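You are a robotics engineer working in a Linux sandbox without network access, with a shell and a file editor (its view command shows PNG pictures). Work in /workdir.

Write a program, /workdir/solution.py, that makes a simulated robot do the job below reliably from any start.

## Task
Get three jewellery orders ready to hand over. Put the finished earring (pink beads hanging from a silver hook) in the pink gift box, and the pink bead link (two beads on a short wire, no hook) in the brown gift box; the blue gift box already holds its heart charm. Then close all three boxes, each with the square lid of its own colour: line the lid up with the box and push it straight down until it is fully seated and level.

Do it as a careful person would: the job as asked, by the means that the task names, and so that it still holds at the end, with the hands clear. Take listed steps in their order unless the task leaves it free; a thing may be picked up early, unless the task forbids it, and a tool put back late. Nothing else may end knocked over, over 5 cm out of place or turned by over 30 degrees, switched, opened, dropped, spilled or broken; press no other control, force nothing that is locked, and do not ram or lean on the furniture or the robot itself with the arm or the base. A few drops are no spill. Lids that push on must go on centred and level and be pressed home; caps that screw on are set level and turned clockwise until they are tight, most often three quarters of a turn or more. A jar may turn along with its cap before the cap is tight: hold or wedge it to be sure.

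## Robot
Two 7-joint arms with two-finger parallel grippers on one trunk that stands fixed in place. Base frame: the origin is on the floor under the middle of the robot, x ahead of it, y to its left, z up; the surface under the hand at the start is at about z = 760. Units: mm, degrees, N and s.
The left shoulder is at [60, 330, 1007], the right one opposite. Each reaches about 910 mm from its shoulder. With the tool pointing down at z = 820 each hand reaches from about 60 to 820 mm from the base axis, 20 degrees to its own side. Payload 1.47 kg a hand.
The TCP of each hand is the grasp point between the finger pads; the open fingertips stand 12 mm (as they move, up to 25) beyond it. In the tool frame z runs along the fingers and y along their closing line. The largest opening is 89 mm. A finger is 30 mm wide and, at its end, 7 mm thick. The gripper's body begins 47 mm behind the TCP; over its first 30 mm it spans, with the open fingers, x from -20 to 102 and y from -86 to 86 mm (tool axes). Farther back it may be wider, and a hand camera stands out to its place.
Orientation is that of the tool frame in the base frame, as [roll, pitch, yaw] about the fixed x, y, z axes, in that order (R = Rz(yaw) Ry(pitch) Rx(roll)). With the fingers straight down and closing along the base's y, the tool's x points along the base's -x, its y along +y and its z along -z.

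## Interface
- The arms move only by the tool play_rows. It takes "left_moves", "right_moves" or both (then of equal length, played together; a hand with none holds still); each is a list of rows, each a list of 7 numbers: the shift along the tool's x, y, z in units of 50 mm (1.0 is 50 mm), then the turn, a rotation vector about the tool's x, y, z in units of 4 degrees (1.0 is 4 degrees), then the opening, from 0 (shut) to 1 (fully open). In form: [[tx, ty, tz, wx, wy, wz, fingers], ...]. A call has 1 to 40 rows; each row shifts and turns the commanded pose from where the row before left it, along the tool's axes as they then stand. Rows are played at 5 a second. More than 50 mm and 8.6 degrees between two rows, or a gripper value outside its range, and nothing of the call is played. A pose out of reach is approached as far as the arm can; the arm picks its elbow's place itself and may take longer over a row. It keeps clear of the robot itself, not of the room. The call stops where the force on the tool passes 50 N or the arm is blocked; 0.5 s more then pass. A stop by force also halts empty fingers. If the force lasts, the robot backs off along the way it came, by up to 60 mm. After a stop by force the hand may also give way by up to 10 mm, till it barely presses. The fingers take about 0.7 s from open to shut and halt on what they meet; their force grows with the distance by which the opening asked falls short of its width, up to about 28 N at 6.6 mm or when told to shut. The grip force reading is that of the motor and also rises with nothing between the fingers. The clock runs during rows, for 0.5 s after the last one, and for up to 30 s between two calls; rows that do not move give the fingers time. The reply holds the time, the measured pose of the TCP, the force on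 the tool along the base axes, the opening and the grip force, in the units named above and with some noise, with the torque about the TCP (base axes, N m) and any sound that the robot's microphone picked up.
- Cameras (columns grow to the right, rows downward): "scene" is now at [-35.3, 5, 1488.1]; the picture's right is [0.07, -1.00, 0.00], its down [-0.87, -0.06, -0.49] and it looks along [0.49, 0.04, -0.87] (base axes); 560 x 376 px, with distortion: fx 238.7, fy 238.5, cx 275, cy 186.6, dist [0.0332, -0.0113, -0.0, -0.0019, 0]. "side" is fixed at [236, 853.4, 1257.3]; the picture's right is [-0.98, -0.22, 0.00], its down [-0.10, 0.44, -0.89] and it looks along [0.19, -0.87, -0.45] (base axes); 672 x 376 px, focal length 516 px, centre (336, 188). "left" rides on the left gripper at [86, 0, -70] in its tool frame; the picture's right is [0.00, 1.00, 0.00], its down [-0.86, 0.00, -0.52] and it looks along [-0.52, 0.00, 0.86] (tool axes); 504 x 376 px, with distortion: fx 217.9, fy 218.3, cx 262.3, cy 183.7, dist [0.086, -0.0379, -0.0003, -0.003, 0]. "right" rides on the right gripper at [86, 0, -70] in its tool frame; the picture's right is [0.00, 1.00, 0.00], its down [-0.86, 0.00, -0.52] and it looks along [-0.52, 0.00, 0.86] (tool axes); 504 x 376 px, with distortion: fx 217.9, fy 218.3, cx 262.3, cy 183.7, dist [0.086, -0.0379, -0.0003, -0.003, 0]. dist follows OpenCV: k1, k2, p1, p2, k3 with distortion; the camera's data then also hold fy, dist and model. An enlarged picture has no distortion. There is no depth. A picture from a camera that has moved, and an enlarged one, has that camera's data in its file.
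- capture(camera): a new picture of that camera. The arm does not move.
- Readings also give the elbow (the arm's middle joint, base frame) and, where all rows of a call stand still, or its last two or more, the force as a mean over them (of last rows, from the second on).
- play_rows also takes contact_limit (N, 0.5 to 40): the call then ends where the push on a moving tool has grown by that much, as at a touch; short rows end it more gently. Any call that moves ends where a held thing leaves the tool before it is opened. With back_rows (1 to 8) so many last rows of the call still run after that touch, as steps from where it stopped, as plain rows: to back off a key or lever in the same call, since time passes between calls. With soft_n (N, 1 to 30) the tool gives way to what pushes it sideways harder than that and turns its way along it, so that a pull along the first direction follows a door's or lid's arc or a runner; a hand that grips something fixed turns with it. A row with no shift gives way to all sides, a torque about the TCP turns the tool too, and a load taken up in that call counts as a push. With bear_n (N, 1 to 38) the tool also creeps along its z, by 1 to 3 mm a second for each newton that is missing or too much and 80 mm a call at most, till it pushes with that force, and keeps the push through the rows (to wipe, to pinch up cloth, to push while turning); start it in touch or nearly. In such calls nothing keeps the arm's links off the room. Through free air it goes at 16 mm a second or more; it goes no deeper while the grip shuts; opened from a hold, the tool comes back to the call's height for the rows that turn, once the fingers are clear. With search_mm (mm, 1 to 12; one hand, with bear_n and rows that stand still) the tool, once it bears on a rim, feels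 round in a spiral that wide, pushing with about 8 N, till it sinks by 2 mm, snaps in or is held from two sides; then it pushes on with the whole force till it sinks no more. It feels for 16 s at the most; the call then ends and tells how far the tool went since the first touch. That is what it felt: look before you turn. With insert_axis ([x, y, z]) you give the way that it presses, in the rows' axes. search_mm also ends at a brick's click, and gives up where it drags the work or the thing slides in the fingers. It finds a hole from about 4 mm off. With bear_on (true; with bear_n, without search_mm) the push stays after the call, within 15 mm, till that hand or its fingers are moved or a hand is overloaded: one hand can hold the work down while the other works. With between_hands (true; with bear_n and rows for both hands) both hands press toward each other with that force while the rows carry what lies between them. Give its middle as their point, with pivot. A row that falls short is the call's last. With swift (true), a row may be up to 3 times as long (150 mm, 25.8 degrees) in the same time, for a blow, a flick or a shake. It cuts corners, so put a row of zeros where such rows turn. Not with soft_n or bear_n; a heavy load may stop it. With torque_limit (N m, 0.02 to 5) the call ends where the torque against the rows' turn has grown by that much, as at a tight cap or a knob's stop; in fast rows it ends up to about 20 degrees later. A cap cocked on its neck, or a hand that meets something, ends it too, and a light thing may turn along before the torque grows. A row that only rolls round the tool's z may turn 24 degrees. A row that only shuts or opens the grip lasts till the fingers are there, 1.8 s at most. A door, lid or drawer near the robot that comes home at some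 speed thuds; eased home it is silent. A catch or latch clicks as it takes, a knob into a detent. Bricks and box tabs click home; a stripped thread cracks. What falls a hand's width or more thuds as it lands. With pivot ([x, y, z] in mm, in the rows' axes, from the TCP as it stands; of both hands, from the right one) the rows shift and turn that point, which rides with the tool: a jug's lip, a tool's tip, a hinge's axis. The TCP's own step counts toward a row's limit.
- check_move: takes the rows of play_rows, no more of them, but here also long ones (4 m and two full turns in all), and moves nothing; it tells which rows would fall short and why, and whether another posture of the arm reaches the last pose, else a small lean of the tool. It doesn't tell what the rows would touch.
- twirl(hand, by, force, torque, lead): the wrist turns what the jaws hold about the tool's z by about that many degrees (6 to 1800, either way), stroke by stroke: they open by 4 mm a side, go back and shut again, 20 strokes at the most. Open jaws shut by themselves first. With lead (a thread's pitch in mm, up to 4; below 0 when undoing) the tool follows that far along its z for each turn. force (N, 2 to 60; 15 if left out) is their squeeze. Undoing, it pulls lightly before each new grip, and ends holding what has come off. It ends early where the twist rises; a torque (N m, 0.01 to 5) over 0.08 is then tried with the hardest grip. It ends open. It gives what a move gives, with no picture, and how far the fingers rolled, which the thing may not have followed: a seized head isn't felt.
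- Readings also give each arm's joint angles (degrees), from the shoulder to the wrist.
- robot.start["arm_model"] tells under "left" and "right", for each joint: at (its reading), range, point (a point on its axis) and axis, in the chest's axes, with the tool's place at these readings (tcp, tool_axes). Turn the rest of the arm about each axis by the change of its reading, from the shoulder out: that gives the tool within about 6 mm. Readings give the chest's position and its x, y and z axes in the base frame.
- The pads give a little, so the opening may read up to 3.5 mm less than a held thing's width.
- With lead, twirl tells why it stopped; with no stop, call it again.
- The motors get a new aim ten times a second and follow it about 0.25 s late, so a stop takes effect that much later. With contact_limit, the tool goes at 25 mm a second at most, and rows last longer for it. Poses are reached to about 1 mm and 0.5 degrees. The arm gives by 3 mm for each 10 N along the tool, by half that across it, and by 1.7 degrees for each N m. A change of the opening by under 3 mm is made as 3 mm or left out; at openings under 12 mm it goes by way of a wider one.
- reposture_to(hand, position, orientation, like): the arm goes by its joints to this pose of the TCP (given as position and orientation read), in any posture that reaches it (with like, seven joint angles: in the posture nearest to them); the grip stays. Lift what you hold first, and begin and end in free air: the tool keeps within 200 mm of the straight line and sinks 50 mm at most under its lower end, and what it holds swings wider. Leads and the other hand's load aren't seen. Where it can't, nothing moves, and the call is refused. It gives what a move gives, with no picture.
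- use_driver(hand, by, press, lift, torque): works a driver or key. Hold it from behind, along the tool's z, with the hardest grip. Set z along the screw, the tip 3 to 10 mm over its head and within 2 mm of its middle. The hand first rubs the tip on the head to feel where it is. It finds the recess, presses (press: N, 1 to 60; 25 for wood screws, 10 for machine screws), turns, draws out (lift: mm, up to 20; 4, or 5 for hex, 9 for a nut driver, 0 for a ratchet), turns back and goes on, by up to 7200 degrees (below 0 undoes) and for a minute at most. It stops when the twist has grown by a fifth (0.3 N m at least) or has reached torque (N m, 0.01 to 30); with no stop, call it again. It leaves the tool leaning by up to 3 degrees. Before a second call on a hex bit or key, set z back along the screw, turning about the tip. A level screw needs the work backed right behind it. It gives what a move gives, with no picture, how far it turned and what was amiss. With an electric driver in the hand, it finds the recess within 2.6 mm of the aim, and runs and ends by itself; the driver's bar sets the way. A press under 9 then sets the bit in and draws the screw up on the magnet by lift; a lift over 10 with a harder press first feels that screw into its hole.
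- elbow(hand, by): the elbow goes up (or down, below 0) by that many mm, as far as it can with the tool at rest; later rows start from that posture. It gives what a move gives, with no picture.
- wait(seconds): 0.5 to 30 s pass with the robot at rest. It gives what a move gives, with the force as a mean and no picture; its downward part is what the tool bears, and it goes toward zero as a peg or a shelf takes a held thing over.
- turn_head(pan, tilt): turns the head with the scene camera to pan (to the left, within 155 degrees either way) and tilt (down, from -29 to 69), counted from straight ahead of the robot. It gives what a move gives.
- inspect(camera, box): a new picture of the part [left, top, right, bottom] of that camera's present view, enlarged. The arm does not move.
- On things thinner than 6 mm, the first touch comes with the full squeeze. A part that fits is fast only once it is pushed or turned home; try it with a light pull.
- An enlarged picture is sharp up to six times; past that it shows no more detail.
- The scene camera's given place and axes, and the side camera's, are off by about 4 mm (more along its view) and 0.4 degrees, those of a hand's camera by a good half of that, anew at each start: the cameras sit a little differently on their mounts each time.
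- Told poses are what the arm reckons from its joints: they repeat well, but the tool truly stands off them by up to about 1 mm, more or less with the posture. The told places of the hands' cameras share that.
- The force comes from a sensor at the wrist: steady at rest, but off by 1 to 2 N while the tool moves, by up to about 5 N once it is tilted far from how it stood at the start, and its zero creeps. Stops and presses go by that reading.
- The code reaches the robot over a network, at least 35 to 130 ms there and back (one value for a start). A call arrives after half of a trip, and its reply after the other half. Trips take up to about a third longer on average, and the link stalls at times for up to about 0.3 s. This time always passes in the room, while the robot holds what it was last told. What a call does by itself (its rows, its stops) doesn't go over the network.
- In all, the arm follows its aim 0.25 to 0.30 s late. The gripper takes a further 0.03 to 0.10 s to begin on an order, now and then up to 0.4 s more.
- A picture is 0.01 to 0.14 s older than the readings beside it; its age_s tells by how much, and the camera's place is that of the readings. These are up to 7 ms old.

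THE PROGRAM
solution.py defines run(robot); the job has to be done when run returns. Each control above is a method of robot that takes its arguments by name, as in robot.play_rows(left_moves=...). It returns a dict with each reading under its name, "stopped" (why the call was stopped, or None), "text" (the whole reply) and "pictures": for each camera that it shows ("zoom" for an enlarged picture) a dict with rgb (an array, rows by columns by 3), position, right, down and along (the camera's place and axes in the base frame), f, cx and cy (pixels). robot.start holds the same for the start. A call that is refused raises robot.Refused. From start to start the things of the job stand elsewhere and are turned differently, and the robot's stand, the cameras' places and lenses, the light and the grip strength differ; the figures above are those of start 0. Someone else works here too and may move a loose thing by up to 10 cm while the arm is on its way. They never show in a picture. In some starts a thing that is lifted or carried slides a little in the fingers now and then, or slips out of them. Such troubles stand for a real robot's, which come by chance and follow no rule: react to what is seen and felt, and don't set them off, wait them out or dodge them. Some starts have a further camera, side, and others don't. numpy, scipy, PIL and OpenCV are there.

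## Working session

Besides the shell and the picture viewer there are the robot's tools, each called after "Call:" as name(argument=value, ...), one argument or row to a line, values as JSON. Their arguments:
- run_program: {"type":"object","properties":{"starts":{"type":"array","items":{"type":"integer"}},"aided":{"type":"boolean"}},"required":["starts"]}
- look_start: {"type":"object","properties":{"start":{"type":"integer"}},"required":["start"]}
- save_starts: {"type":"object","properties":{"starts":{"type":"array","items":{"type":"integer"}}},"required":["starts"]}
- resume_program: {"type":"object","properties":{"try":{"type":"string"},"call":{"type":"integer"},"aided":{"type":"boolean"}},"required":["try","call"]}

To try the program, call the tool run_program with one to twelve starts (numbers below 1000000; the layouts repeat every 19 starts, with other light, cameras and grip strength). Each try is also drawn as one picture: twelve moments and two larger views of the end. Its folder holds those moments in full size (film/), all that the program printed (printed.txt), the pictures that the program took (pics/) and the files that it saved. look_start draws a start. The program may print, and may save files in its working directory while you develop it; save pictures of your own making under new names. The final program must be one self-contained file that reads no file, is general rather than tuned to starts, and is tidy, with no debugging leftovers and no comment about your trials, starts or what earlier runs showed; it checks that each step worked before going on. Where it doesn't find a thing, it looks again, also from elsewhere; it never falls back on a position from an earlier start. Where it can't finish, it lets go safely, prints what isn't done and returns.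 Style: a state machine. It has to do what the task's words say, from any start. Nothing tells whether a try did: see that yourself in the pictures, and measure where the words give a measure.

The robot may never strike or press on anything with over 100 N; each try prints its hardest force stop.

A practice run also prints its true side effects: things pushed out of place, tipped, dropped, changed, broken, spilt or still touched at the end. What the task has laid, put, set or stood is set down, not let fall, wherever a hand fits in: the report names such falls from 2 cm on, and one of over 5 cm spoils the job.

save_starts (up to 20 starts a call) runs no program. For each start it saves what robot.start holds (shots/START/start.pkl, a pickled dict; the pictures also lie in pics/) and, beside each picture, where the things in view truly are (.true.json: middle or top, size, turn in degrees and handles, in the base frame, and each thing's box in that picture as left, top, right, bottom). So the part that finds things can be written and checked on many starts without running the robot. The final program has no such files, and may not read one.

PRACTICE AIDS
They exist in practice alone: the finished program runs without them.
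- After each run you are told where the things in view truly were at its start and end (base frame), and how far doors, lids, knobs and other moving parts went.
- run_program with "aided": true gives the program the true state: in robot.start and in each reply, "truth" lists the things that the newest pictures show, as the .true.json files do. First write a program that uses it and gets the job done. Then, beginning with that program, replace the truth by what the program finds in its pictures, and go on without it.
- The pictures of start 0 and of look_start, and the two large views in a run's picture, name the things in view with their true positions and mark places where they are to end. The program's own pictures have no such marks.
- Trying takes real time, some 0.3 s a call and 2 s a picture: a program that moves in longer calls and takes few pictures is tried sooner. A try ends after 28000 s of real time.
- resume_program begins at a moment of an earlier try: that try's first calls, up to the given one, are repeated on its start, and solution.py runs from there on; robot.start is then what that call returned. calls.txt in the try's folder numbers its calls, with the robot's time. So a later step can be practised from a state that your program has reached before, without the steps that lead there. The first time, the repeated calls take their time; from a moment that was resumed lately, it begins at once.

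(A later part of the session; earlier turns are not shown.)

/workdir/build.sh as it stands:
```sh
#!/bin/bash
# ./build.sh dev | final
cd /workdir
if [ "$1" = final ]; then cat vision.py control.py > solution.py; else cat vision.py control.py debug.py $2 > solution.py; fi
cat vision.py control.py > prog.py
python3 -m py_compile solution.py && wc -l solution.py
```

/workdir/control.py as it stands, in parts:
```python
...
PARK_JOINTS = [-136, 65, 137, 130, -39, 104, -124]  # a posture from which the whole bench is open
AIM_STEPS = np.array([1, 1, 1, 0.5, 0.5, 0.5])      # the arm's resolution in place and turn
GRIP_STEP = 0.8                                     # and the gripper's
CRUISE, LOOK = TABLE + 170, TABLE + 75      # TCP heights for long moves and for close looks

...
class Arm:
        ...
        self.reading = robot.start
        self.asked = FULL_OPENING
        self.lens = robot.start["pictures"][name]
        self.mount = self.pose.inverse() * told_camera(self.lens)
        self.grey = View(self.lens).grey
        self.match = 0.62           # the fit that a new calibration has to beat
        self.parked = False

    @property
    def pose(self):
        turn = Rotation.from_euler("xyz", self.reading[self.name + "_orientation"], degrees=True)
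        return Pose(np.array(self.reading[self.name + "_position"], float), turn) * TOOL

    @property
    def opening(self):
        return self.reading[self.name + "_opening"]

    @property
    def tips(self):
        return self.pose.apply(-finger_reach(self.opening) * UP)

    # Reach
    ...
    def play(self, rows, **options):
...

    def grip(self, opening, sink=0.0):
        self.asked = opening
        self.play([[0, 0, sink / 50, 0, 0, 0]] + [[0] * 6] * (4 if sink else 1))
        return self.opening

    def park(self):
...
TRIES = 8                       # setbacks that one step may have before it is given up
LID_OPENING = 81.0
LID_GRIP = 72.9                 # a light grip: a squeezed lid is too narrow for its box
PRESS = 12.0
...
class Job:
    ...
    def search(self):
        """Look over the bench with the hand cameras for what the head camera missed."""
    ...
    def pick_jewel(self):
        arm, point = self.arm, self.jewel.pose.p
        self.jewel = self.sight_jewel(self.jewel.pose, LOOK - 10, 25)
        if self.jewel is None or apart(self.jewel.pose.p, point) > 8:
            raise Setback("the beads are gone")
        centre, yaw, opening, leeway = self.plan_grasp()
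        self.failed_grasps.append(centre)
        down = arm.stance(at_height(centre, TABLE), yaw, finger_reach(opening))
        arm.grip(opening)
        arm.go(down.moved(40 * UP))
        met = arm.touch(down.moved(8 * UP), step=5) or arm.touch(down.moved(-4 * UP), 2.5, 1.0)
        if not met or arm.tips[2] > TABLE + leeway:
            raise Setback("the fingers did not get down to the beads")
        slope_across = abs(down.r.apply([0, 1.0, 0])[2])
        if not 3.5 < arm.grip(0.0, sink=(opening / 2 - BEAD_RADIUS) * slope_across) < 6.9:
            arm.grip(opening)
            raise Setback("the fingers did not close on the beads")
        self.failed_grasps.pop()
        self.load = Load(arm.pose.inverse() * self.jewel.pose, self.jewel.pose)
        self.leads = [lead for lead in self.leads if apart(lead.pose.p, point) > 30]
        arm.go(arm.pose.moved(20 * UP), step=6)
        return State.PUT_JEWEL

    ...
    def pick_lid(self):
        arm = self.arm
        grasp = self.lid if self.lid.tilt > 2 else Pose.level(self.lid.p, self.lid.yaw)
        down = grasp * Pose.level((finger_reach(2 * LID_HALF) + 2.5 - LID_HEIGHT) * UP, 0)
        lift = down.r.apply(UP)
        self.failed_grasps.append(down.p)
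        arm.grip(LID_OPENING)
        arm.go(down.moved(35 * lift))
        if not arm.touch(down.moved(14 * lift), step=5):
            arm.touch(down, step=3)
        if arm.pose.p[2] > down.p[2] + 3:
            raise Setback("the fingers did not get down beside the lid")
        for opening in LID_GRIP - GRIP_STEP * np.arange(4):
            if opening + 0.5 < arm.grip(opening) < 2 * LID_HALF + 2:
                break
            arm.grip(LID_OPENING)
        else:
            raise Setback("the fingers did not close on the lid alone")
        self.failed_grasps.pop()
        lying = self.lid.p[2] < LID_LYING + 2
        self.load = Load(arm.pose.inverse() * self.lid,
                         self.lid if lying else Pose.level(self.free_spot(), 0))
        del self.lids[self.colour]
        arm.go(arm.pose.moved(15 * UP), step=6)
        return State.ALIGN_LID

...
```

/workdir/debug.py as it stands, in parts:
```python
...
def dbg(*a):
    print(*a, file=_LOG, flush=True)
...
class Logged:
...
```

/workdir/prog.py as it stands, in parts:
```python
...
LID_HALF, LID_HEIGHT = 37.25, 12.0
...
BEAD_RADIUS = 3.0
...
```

```bash
cd /workdir && python3 - <<'E'
s=open('control.py').read()
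def rep(a,b):
    global s
    assert s.count(a)==1,a
    s=s.replace(a,b)
rep('''AIM_STEPS = np.array([1, 1, 1, 0.5, 0.5, 0.5])      # the arm's resolution in place and turn
GRIP_STEP = 0.8                                     # and the gripper's
''','''AIM_STEPS = np.array([1, 1, 1, 0.5, 0.5, 0.5])      # the arm's resolution in place and turn
''')
rep('''    @property
    def tips(self):''','''    @property
    def squeeze(self):
        return self.reading[self.name + "_grasp_force"]

    @property
    def tips(self):''')
rep('''    def grip(self, opening, sink=0.0):
        self.asked = opening
        self.play([[0, 0, sink / 50, 0, 0, 0]] + [[0] * 6] * (4 if sink else 1))
        return self.opening
''','''    def grip(self, opening, sink=0.0, aside=0.0):
        self.asked = opening
        self.play([[0, aside / 50, sink / 50, 0, 0, 0]] + [[0] * 6] * (4 if sink or aside else 1))
''')
rep('''        if not 3.5 < arm.grip(0.0, sink=(opening / 2 - BEAD_RADIUS) * slope_across) < 6.9:
            arm.grip(opening)
''','''        arm.grip(0.0, sink=(opening / 2 - BEAD_RADIUS) * slope_across)
        for aside in (3.0, -3.0, 3.0):
            if arm.opening > BEAD_FLATS:    # held by their corners they may roll out of the grip
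                arm.grip(14.0, aside=aside)
                arm.grip(0.0)
        if not 3.5 < arm.opening < 6.9:
            arm.grip(opening)
''')
rep('''        for opening in LID_GRIP - GRIP_STEP * np.arange(4):
            if opening + 0.5 < arm.grip(opening) < 2 * LID_HALF + 2:
                break
''','''        for tighter in range(3):
            arm.grip(LID_GRIP - tighter)
            if arm.squeeze > 0.6 and arm.opening < 2 * LID_HALF + 2:
                break
''')
rep('''LID_OPENING = 81.0
''','''BEAD_FLATS = 6.2                # the most that the fingers read on the beads' flat faces
LID_OPENING = 81.0
''')
open('control.py','w').write(s)
E
grep -n "\.grip(" control.py; cat > exp16.py <<'E'

_put = Job.put_jewel
def _put_jewel(self):
    dbg("RES held", self.step, self.arm.opening)
    return _put(self)
Job.put_jewel = _put_jewel
def run(robot):
    job = Job(Logged(robot)); job.todo = ["earring"]
    try:
        job.run()
    finally:
        pickle.dump(_PICS, open("pics.pkl", "wb"))
E
./build.sh dev exp16.py
```

```text
476:        self.arm.grip(opening)
589:        arm.grip(opening)
595:        arm.grip(0.0, sink=(opening / 2 - BEAD_RADIUS) * slope_across)
598:                arm.grip(14.0, aside=aside)
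599:                arm.grip(0.0)
601:            arm.grip(opening)
676:        arm.grip(LID_OPENING)
683:            arm.grip(LID_GRIP - tighter)
686:            arm.grip(LID_OPENING)
740:        arm.grip(0.0)
789:            arm.grip(arm.opening + 8)
1472 solution.py
```

Call:
run_program(
  starts=[100,103,109,114,120,128,131,135],
)

```text
start 100: the program ran to its end; ended at 58 s after 37 calls; force stops 0; side effects: none; picture: runs/040_start100/film.png
truly, at the start (base frame, mm): bead link middle [527.0, 206.0, 763.0], turned 67.0 degrees; gift box middle [342.0, 95.0, 773.0], turned -124.0 degrees; gift box middle [458.0, -1.0, 773.0], turned 100.0 degrees; gift box lid middle [485.0, -352.0, 766.0], turned 143.0 degrees; gift box lid middle [337.0, -167.0, 766.0], turned 28.0 degrees; gift box lid middle [377.0, 266.0, 766.0], turned -5.0 degrees; gift box middle [480.0, 110.0, 773.0], turned -90.0 degrees; heart charm middle [489.0, 110.0, 762.0], turned -90.0 degrees; round-nose pliers handle middle [582.0, -55.0, 766.0], turned to -0.0 degrees (shut 0.0, open 15.0); round-nose pliers middle [607.0, -52.0, 766.0], turned -90.0 degrees; sorting dish middle [630.0, 380.0, 772.0], turned -90.0 degrees; sorting dish middle [650.0, -200.0, 772.0], turned -90.0 degrees; flat-nose pliers handle middle [784.0, 25.0, 764.0], turned to -0.0 degrees (shut 0.0, open 24.0)
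truly, at the end (base frame, mm): bead link middle [527.0, 206.0, 763.0], turned 67.0 degrees; gift box middle [342.0, 95.0, 773.0], turned -124.0 degrees; bead earring middle [451.0, -10.0, 763.0], turned 107.0 degrees; gift box middle [459.0, -2.0, 773.0], turned 100.0 degrees; gift box lid middle [485.0, -352.0, 766.0], turned 143.0 degrees; gift box lid middle [337.0, -167.0, 766.0], turned 28.0 degrees; gift box lid middle [377.0, 266.0, 766.0], turned -5.0 degrees; gift box middle [480.0, 110.0, 773.0], turned -90.0 degrees; kitchen scale tare button middle [574.0, 615.0, 779.0], slid to -0.0 (shut 0.0, open 2.0); sponge middle [630.0, -480.0, 776.0]
truly, parts that move: round-nose pliers handle turns from 0 (shut) to 15 (open) degrees: -0 at the start, -0 to -0 on the way, -0 at the end; flat-nose pliers handle turns from 0 (shut) to 24 (open) degrees: -0 at the start, -0 to -0 on the way, -0 at the end; kitchen scale tare button slides from 0 (shut) to 2 (open) mm: -0 at the start, -0 to -0 on the way, -0 at the end; cleaner time key slides from 0 (shut) to 2 (open) mm: -0 at the start, -0 to -0 on the way, -0 at the end; cleaner lid turns from 0 (shut) to 100 (open) degrees: -0 at the start, -0 to -0 on the way, -0 at the end; bead drop turns from -125 (shut) to 125 (open) degrees: -60.6 at the start, -60.6 to 9.3 on the way, -37.9 at the end
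Both pieces are packed and all three boxes are closed.

start 103: the program ran to its end; ended at 55 s after 35 calls; force stops 0; side effects: none; picture: runs/040_start103/film.png
truly, at the start (base frame, mm): gift box middle [514.0, -100.0, 773.0], turned -87.0 degrees; gift box middle [611.0, -122.0, 773.0], turned -20.0 degrees; gift box lid middle [575.0, -401.0, 766.0], turned 58.0 degrees; gift box lid middle [542.0, -269.0, 766.0], turned -177.0 degrees; gift box lid middle [505.0, 181.0, 766.0], turned 118.0 degrees; gift box middle [580.0, 60.0, 773.0], turned -90.0 degrees; heart charm middle [589.0, 60.0, 762.0], turned -90.0 degrees; round-nose pliers handle middle [682.0, -105.0, 766.0], turned to -0.0 degrees (shut 0.0, open 15.0); round-nose pliers middle [707.0, -102.0, 766.0], turned -90.0 degrees
truly, at the end (base frame, mm): gift box middle [514.0, -100.0, 773.0], turned -87.0 degrees; bead earring middle [621.0, -118.0, 763.0], turned -105.0 degrees; gift box middle [612.0, -123.0, 773.0], turned -20.0 degrees; gift box lid middle [575.0, -401.0, 766.0], turned 58.0 degrees; gift box lid middle [542.0, -269.0, 766.0], turned -177.0 degrees; gift box lid middle [505.0, 181.0, 766.0], turned 118.0 degrees; gift box middle [580.0, 60.0, 773.0], turned -90.0 degrees
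truly, parts that move: round-nose pliers handle turns from 0 (shut) to 15 (open) degrees: -0 at the start, -0 to -0 on the way, -0 at the end; bead drop turns from -125 (shut) to 125 (open) degrees: -60.6 at the start, -60.6 to 19.1 on the way, -34.5 at the end; cleaner time key slides from 0 (shut) to 2 (open) mm: -0 at the start, -0 to -0 on the way, -0 at the end; cleaner start key slides from 0 (shut) to 2 (open) mm: -0 at the start, -0 to -0 on the way, -0 at the end; top drawer unit drawer slides from 0 (shut) to 455 (open) mm: 0 at the start, 0 to 0 on the way, 0 at the end; cleaner lid turns from 0 (shut) to 100 (open) degrees: -0 at the start, -0 to -0 on the way, -0 at the end; flat-nose pliers handle turns from 0 (shut) to 24 (open) degrees: -0 at the start, -0 to -0 on the way, -0 at the end
Both pieces are packed and all three boxes are closed.

start 109: the program ran to its end; ended at 58 s after 39 calls; force stops 0; side effects: none; picture: runs/040_start109/film.png
truly, at the start (base frame, mm): gift box middle [418.0, -70.0, 773.0], turned 109.0 degrees; gift box middle [376.0, 97.0, 773.0], turned 22.0 degrees; gift box lid middle [552.0, -292.0, 766.0], turned 107.0 degrees; gift box lid middle [530.0, -147.0, 766.0], turned -163.0 degrees; gift box lid middle [434.0, 456.0, 766.0], turned -85.0 degrees; gift box middle [480.0, 110.0, 773.0], turned -90.0 degrees; heart charm middle [489.0, 110.0, 762.0], turned -90.0 degrees; bead drop middle [369.0, -336.0, 763.0], turned to -60.6 degrees (shut -125.0, open 125.0); round-nose pliers handle middle [582.0, -55.0, 766.0], turned to -0.0 degrees (shut 0.0, open 15.0); sorting dish middle [650.0, -200.0, 772.0], turned -90.0 degrees; round-nose pliers middle [607.0, -52.0, 766.0], turned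 -90.0 degrees; sorting dish middle [630.0, 380.0, 772.0], turned -90.0 degrees; steel bangle middle [700.0, -285.0, 762.0], turned -90.0 degrees; brass bangle middle [670.0, -370.0, 762.0], turned -90.0 degrees
truly, at the end (base frame, mm): gift box middle [418.0, -70.0, 773.0], turned 109.0 degrees; bead earring middle [382.0, 108.0, 763.0], turned -63.0 degrees; gift box middle [377.0, 97.0, 773.0], turned 22.0 degrees; gift box lid middle [552.0, -292.0, 766.0], turned 107.0 degrees; gift box lid middle [530.0, -147.0, 766.0], turned -163.0 degrees; gift box lid middle [434.0, 456.0, 766.0], turned -85.0 degrees; gift box middle [480.0, 110.0, 773.0], turned -90.0 degrees; kitchen scale tare button middle [574.0, 615.0, 779.0], slid to -0.0 (shut 0.0, open 2.0); sponge middle [630.0, -480.0, 776.0]
truly, parts that move: bead drop turns from -125 (shut) to 125 (open) degrees: -60.6 at the start, -69.7 to 4.7 on the way, -33.3 at the end; round-nose pliers handle turns from 0 (shut) to 15 (open) degrees: -0 at the start, -0 to -0 on the way, -0 at the end; kitchen scale tare button slides from 0 (shut) to 2 (open) mm: -0 at the start, -0 to -0 on the way, -0 at the end; flat-nose pliers handle turns from 0 (shut) to 24 (open) degrees: -0 at the start, -0 to -0 on the way, -0 at the end
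Both pieces are packed and all three boxes are closed.

start 114: the program ran to its end; ended at 55 s after 35 calls; force stops 0; side effects: none; picture: runs/040_start114/film.png
truly, at the start (base frame, mm): gift box middle [344.0, -22.0, 773.0], turned -69.0 degrees; gift box middle [488.0, -68.0, 773.0], turned 152.0 degrees; gift box lid middle [429.0, -323.0, 766.0], turned 111.0 degrees; gift box lid middle [345.0, -160.0, 766.0], turned 160.0 degrees; gift box lid middle [360.0, 162.0, 766.0], turned 70.0 degrees; gift box middle [480.0, 160.0, 773.0], turned -90.0 degrees; heart charm middle [489.0, 160.0, 762.0], turned -90.0 degrees; bead drop middle [529.0, -296.0, 763.0], turned to -60.6 degrees (shut -125.0, open 125.0); round-nose pliers handle middle [582.0, -5.0, 766.0], turned to -0.0 degrees (shut 0.0, open 15.0); round-nose pliers middle [607.0, -2.0, 766.0], turned -90.0 degrees; sorting dish middle [650.0, -150.0, 772.0], turned -90.0 degrees; brass bangle middle [670.0, -320.0, 762.0], turned -90.0 degrees; sponge middle [630.0, -430.0, 776.0]; sorting dish middle [630.0, 430.0, 772.0], turned -90.0 degrees; steel bangle middle [700.0, -235.0, 762.0], turned -90.0 degrees
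truly, at the end (base frame, mm): gift box middle [344.0, -22.0, 773.0], turned -69.0 degrees; bead earring middle [499.0, -65.0, 763.0], turned -111.0 degrees; gift box middle [489.0, -68.0, 773.0], turned 152.0 degrees; gift box lid middle [429.0, -323.0, 766.0], turned 111.0 degrees; gift box lid middle [345.0, -160.0, 766.0], turned 160.0 degrees; gift box lid middle [360.0, 162.0, 766.0], turned 70.0 degrees; gift box middle [480.0, 160.0, 773.0], turned -90.0 degrees; sponge middle [630.0, -430.0, 776.0]; sorting dish middle [630.0, 430.0, 772.0], turned -90.0 degrees; water jug middle [680.0, -575.0, 832.0], turned -70.0 degrees
truly, parts that move: bead drop turns from -125 (shut) to 125 (open) degrees: -60.6 at the start, -60.6 to -12.4 on the way, -35.8 at the end; round-nose pliers handle turns from 0 (shut) to 15 (open) degrees: -0 at the start, -0 to -0 on the way, -0 at the end; kitchen scale tare button slides from 0 (shut) to 2 (open) mm: -0 at the start, -0 to -0 on the way, -0 at the end; cleaner time key slides from 0 (shut) to 2 (open) mm: -0 at the start, -0 to -0 on the way, -0 at the end; cleaner start key slides from 0 (shut) to 2 (open) mm: -0 at the start, -0 to -0 on the way, -0 at the end
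Both pieces are packed and all three boxes are closed.

start 120: the program ran to its end; ended at 59 s after 38 calls; force stops 0; side effects: none; picture: runs/040_start120/film.png
truly, at the start (base frame, mm): gift box middle [374.0, 157.0, 773.0], turned 135.0 degrees; gift box middle [676.0, 6.0, 773.0], turned -82.0 degrees; gift box lid middle [512.0, -77.0, 766.0], turned -122.0 degrees; gift box lid middle [341.0, -187.0, 766.0], turned 71.0 degrees; gift box lid middle [510.0, 314.0, 766.0], turned -26.0 degrees; gift box middle [480.0, 110.0, 773.0], turned -90.0 degrees; heart charm middle [489.0, 110.0, 762.0], turned -90.0 degrees; sorting dish middle [630.0, 380.0, 772.0], turned -90.0 degrees; round-nose pliers handle middle [582.0, -55.0, 766.0], turned to -0.0 degrees (shut 0.0, open 15.0); round-nose pliers middle [607.0, -52.0, 766.0], turned -90.0 degrees; bead drop middle [468.0, -404.0, 763.0], turned to -60.6 degrees (shut -125.0, open 125.0); sorting dish middle [650.0, -200.0, 772.0], turned -90.0 degrees
truly, at the end (base frame, mm): gift box middle [374.0, 157.0, 773.0], turned 135.0 degrees; bead earring middle [686.0, 11.0, 763.0], turned -100.0 degrees; gift box middle [679.0, 7.0, 773.0], turned -82.0 degrees; gift box lid middle [512.0, -77.0, 766.0], turned -122.0 degrees; gift box lid middle [341.0, -187.0, 766.0], turned 71.0 degrees; gift box lid middle [510.0, 314.0, 766.0], turned -26.0 degrees; gift box middle [480.0, 110.0, 773.0], turned -90.0 degrees; kitchen scale tare button middle [574.0, 615.0, 779.0], slid to -0.0 (shut 0.0, open 2.0); sponge middle [630.0, -480.0, 776.0]
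truly, parts that move: round-nose pliers handle turns from 0 (shut) to 15 (open) degrees: -0 at the start, -0 to -0 on the way, -0 at the end; bead drop turns from -125 (shut) to 125 (open) degrees: -60.6 at the start, -68.5 to 10.9 on the way, -10.9 at the end; kitchen scale tare button slides from 0 (shut) to 2 (open) mm: -0 at the start, -0 to -0 on the way, -0 at the end; flat-nose pliers handle turns from 0 (shut) to 24 (open) degrees: -0 at the start, -0 to -0 on the way, -0 at the end; hook eye turns from 0 (shut) to 70 (open) degrees: -0 at the start, -0 to -0 on the way, -0 at the end; hook eye turns from 0 (shut) to 70 (open) degrees: -0 at the start, -0 to -0 on the way, -0 at the end; hook eye turns from 0 (shut) to 70 (open) degrees: -0 at the start, -0 to -0 on the way, -0 at the end
Both pieces are packed and all three boxes are closed.

start 128: the program ran to its end; ended at 60 s after 40 calls; force stops 0; side effects: none; picture: runs/040_start128/film.png
truly, at the start (base frame, mm): gift box middle [418.0, -70.0, 773.0], turned 109.0 degrees; gift box middle [376.0, 97.0, 773.0], turned 22.0 degrees; gift box lid middle [552.0, -292.0, 766.0], turned 107.0 degrees; gift box lid middle [530.0, -147.0, 766.0], turned -163.0 degrees; gift box lid middle [434.0, 456.0, 766.0], turned -85.0 degrees; gift box middle [480.0, 110.0, 773.0], turned -90.0 degrees; heart charm middle [489.0, 110.0, 762.0], turned -90.0 degrees; bead drop middle [369.0, -336.0, 763.0], turned to -60.6 degrees (shut -125.0, open 125.0); round-nose pliers handle middle [582.0, -55.0, 766.0], turned to -0.0 degrees (shut 0.0, open 15.0); round-nose pliers middle [607.0, -52.0, 766.0], turned -90.0 degrees; sorting dish middle [650.0, -200.0, 772.0], turned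 -90.0 degrees; sorting dish middle [630.0, 380.0, 772.0], turned -90.0 degrees; steel bangle middle [700.0, -285.0, 762.0], turned -90.0 degrees; brass bangle middle [670.0, -370.0, 762.0], turned -90.0 degrees
truly, at the end (base frame, mm): gift box middle [418.0, -70.0, 773.0], turned 109.0 degrees; bead earring middle [382.0, 108.0, 763.0], turned -56.0 degrees; gift box middle [376.0, 97.0, 773.0], turned 22.0 degrees; gift box lid middle [552.0, -292.0, 766.0], turned 107.0 degrees; gift box lid middle [530.0, -147.0, 766.0], turned -163.0 degrees; gift box lid middle [434.0, 456.0, 766.0], turned -85.0 degrees; gift box middle [480.0, 110.0, 773.0], turned -90.0 degrees; kitchen scale tare button middle [574.0, 615.0, 779.0], slid to -0.0 (shut 0.0, open 2.0); sponge middle [630.0, -480.0, 776.0]
truly, parts that move: bead drop turns from -125 (shut) to 125 (open) degrees: -60.6 at the start, -75.4 to -15.9 on the way, -40.1 at the end; round-nose pliers handle turns from 0 (shut) to 15 (open) degrees: -0 at the start, -0 to -0 on the way, -0 at the end; kitchen scale tare button slides from 0 (shut) to 2 (open) mm: -0 at the start, -0 to -0 on the way, -0 at the end; flat-nose pliers handle turns from 0 (shut) to 24 (open) degrees: -0 at the start, -0 to -0 on the way, -0 at the end
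Both pieces are packed and all three boxes are closed.

start 131: the program ran to its end; ended at 60 s after 41 calls; force stops 0; side effects: none; picture: runs/040_start131/film.png
truly, at the start (base frame, mm): bead link middle [526.0, 210.0, 763.0], turned -75.0 degrees; gift box middle [377.0, -22.0, 773.0], turned -164.0 degrees; gift box middle [386.0, 106.0, 773.0], turned -160.0 degrees; gift box lid middle [511.0, -161.0, 766.0], turned 150.0 degrees; gift box lid middle [369.0, -228.0, 766.0], turned 72.0 degrees; gift box lid middle [408.0, 376.0, 766.0], turned 119.0 degrees; gift box middle [480.0, 110.0, 773.0], turned -90.0 degrees; heart charm middle [489.0, 110.0, 762.0], turned -90.0 degrees; round-nose pliers handle middle [582.0, -55.0, 766.0], turned to -0.0 degrees (shut 0.0, open 15.0); round-nose pliers middle [607.0, -52.0, 766.0], turned -90.0 degrees; sorting dish middle [650.0, -200.0, 772.0], turned -90.0 degrees; sorting dish middle [630.0, 380.0, 772.0], turned -90.0 degrees; bead drop middle [530.0, -420.0, 763.0], turned to -60.6 degrees (shut -125.0, open 125.0); steel bangle middle [700.0, -285.0, 762.0], turned -90.0 degrees; brass bangle middle [670.0, -370.0, 762.0], turned -90.0 degrees
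truly, at the end (base frame, mm): gift box middle [377.0, -22.0, 773.0], turned -164.0 degrees; bead earring middle [382.0, 96.0, 763.0], turned 121.0 degrees; gift box middle [386.0, 106.0, 773.0], turned -160.0 degrees; gift box lid middle [511.0, -161.0, 766.0], turned 150.0 degrees; gift box lid middle [369.0, -228.0, 766.0], turned 72.0 degrees; gift box lid middle [408.0, 376.0, 766.0], turned 119.0 degrees; gift box middle [480.0, 110.0, 773.0], turned -90.0 degrees; kitchen scale tare button middle [574.0, 615.0, 779.0], slid to -0.0 (shut 0.0, open 2.0); sponge middle [630.0, -480.0, 776.0]
truly, parts that move: round-nose pliers handle turns from 0 (shut) to 15 (open) degrees: -0 at the start, -0 to -0 on the way, -0 at the end; bead drop turns from -125 (shut) to 125 (open) degrees: -60.6 at the start, -70.8 to -12.6 on the way, -38.3 at the end; kitchen scale tare button slides from 0 (shut) to 2 (open) mm: -0 at the start, -0 to -0 on the way, -0 at the end; flat-nose pliers handle turns from 0 (shut) to 24 (open) degrees: -0 at the start, -0 to -0 on the way, -0 at the end
Both pieces are packed and all three boxes are closed.

start 135: the program ran to its end; ended at 54 s after 35 calls; force stops 0; side effects: none; picture: runs/040_start135/film.png
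truly, at the start (base frame, mm): gift box middle [484.0, -137.0, 773.0], turned -130.0 degrees; gift box middle [387.0, 25.0, 773.0], turned -110.0 degrees; gift box lid middle [369.0, -221.0, 766.0], turned 11.0 degrees; gift box lid middle [473.0, -403.0, 766.0], turned -29.0 degrees; gift box lid middle [400.0, 371.0, 766.0], turned 8.0 degrees; gift box middle [480.0, 60.0, 773.0], turned -90.0 degrees; bead drop middle [527.0, -228.0, 763.0], turned to -60.6 degrees (shut -125.0, open 125.0); heart charm middle [489.0, 60.0, 762.0], turned -90.0 degrees; round-nose pliers handle middle [582.0, -105.0, 766.0], turned to -0.0 degrees (shut 0.0, open 15.0); round-nose pliers middle [607.0, -102.0, 766.0], turned -90.0 degrees; sorting dish middle [650.0, -250.0, 772.0], turned -90.0 degrees; sorting dish middle [630.0, 330.0, 772.0], turned -90.0 degrees; steel bangle middle [700.0, -335.0, 762.0], turned -90.0 degrees; brass bangle middle [670.0, -420.0, 762.0], turned -90.0 degrees
truly, at the end (base frame, mm): gift box middle [484.0, -137.0, 773.0], turned -130.0 degrees; bead earring middle [398.0, 30.0, 763.0], turned -95.0 degrees; gift box middle [388.0, 25.0, 773.0], turned -110.0 degrees; gift box lid middle [369.0, -221.0, 766.0], turned 11.0 degrees; gift box lid middle [473.0, -403.0, 766.0], turned -29.0 degrees; gift box lid middle [400.0, 371.0, 766.0], turned 8.0 degrees; gift box middle [480.0, 60.0, 773.0], turned -90.0 degrees; kitchen scale tare button middle [574.0, 565.0, 779.0], slid to -0.0 (shut 0.0, open 2.0); sponge middle [630.0, -530.0, 776.0]
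truly, parts that move: bead drop turns from -125 (shut) to 125 (open) degrees: -60.6 at the start, -60.6 to 29 on the way, -44.2 at the end; round-nose pliers handle turns from 0 (shut) to 15 (open) degrees: -0 at the start, -0 to -0 on the way, -0 at the end; kitchen scale tare button slides from 0 (shut) to 2 (open) mm: -0 at the start, -0 to -0 on the way, -0 at the end; flat-nose pliers handle turns from 0 (shut) to 24 (open) degrees: -0 at the start, -0 to -0 on the way, -0 at the end
Both pieces are packed and all three boxes are closed.
```

```bash
cd /workdir && cat > t46.py <<'E'
import re,glob,sys
for d in sorted(sum((glob.glob('runs/%s_start*'%p) for p in sys.argv[1:]),[])):
    st='';out=''
    for l in open(d+'/log.txt'):
        if l.startswith('=='):
            st=l.split()[1]
            if st in('pick_jewel','put_jewel'): out+=' |'+st[:3]
        m=re.search(r' play .*pos=\[.*, (\S+)\] rpy.*op=([\d.]+)',l)
        if m and st in('pick_jewel','put_jewel') and float(m[2])<8 and not out.endswith(' '+m[2]*(st=='put_jewel')+'#'*(st!='put_jewel')): out+=' '+m[2]+('@%.0f'%(float(m[1])-785) if st=='pick_jewel' else '')
        if 'sight_box' in l and 'pic' not in l: out+=' b' if 'None' not in l else ' NONE'
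    print(d[-3:],out)
E
python3 t46.py 040; grep -h "sight_box 50" runs/040_start1[02]0/log.txt
```

```text
100  |pic 5.7@0 5.7@20 |put 5.7 b 5.7 b 5.7
103  |pic 5.8@0 5.8@21 |put 5.8 b 5.8 b 5.8
109  |pic 6.5@0 5.8@0 5.8@20 |put 5.8 b 5.8 b 5.8
114  |pic 6.1@1 5.5@20 |put 5.5 b 5.5 b 5.5
120  |pic 6.5@0 5.5@0 5.5@20 |put 5.5 b 5.5 b 5.5
128  |pic 6.5@0 6.5@0 5.7@0 5.7@20 |put 5.7 b 5.7 b 5.7
131  |pic 6.4@0 6.4@1 5.6@0 5.6@20 |put 5.6 b 5.6 b 5.6
135  |pic 5.6@0 5.6@20 |put 5.6 b 5.6 b 5.6
    sight_box 50 (458.00 -2.26 785.55 | 0.00 0.00 9.61)
    sight_box 50 (458.14 -2.27 785.61 | 0.00 0.00 9.58)
    sight_box 50 (676.45 6.25 786.31 | 0.00 0.00 7.80)
    sight_box 50 (676.68 6.28 786.07 | 0.00 0.00 7.80)
```

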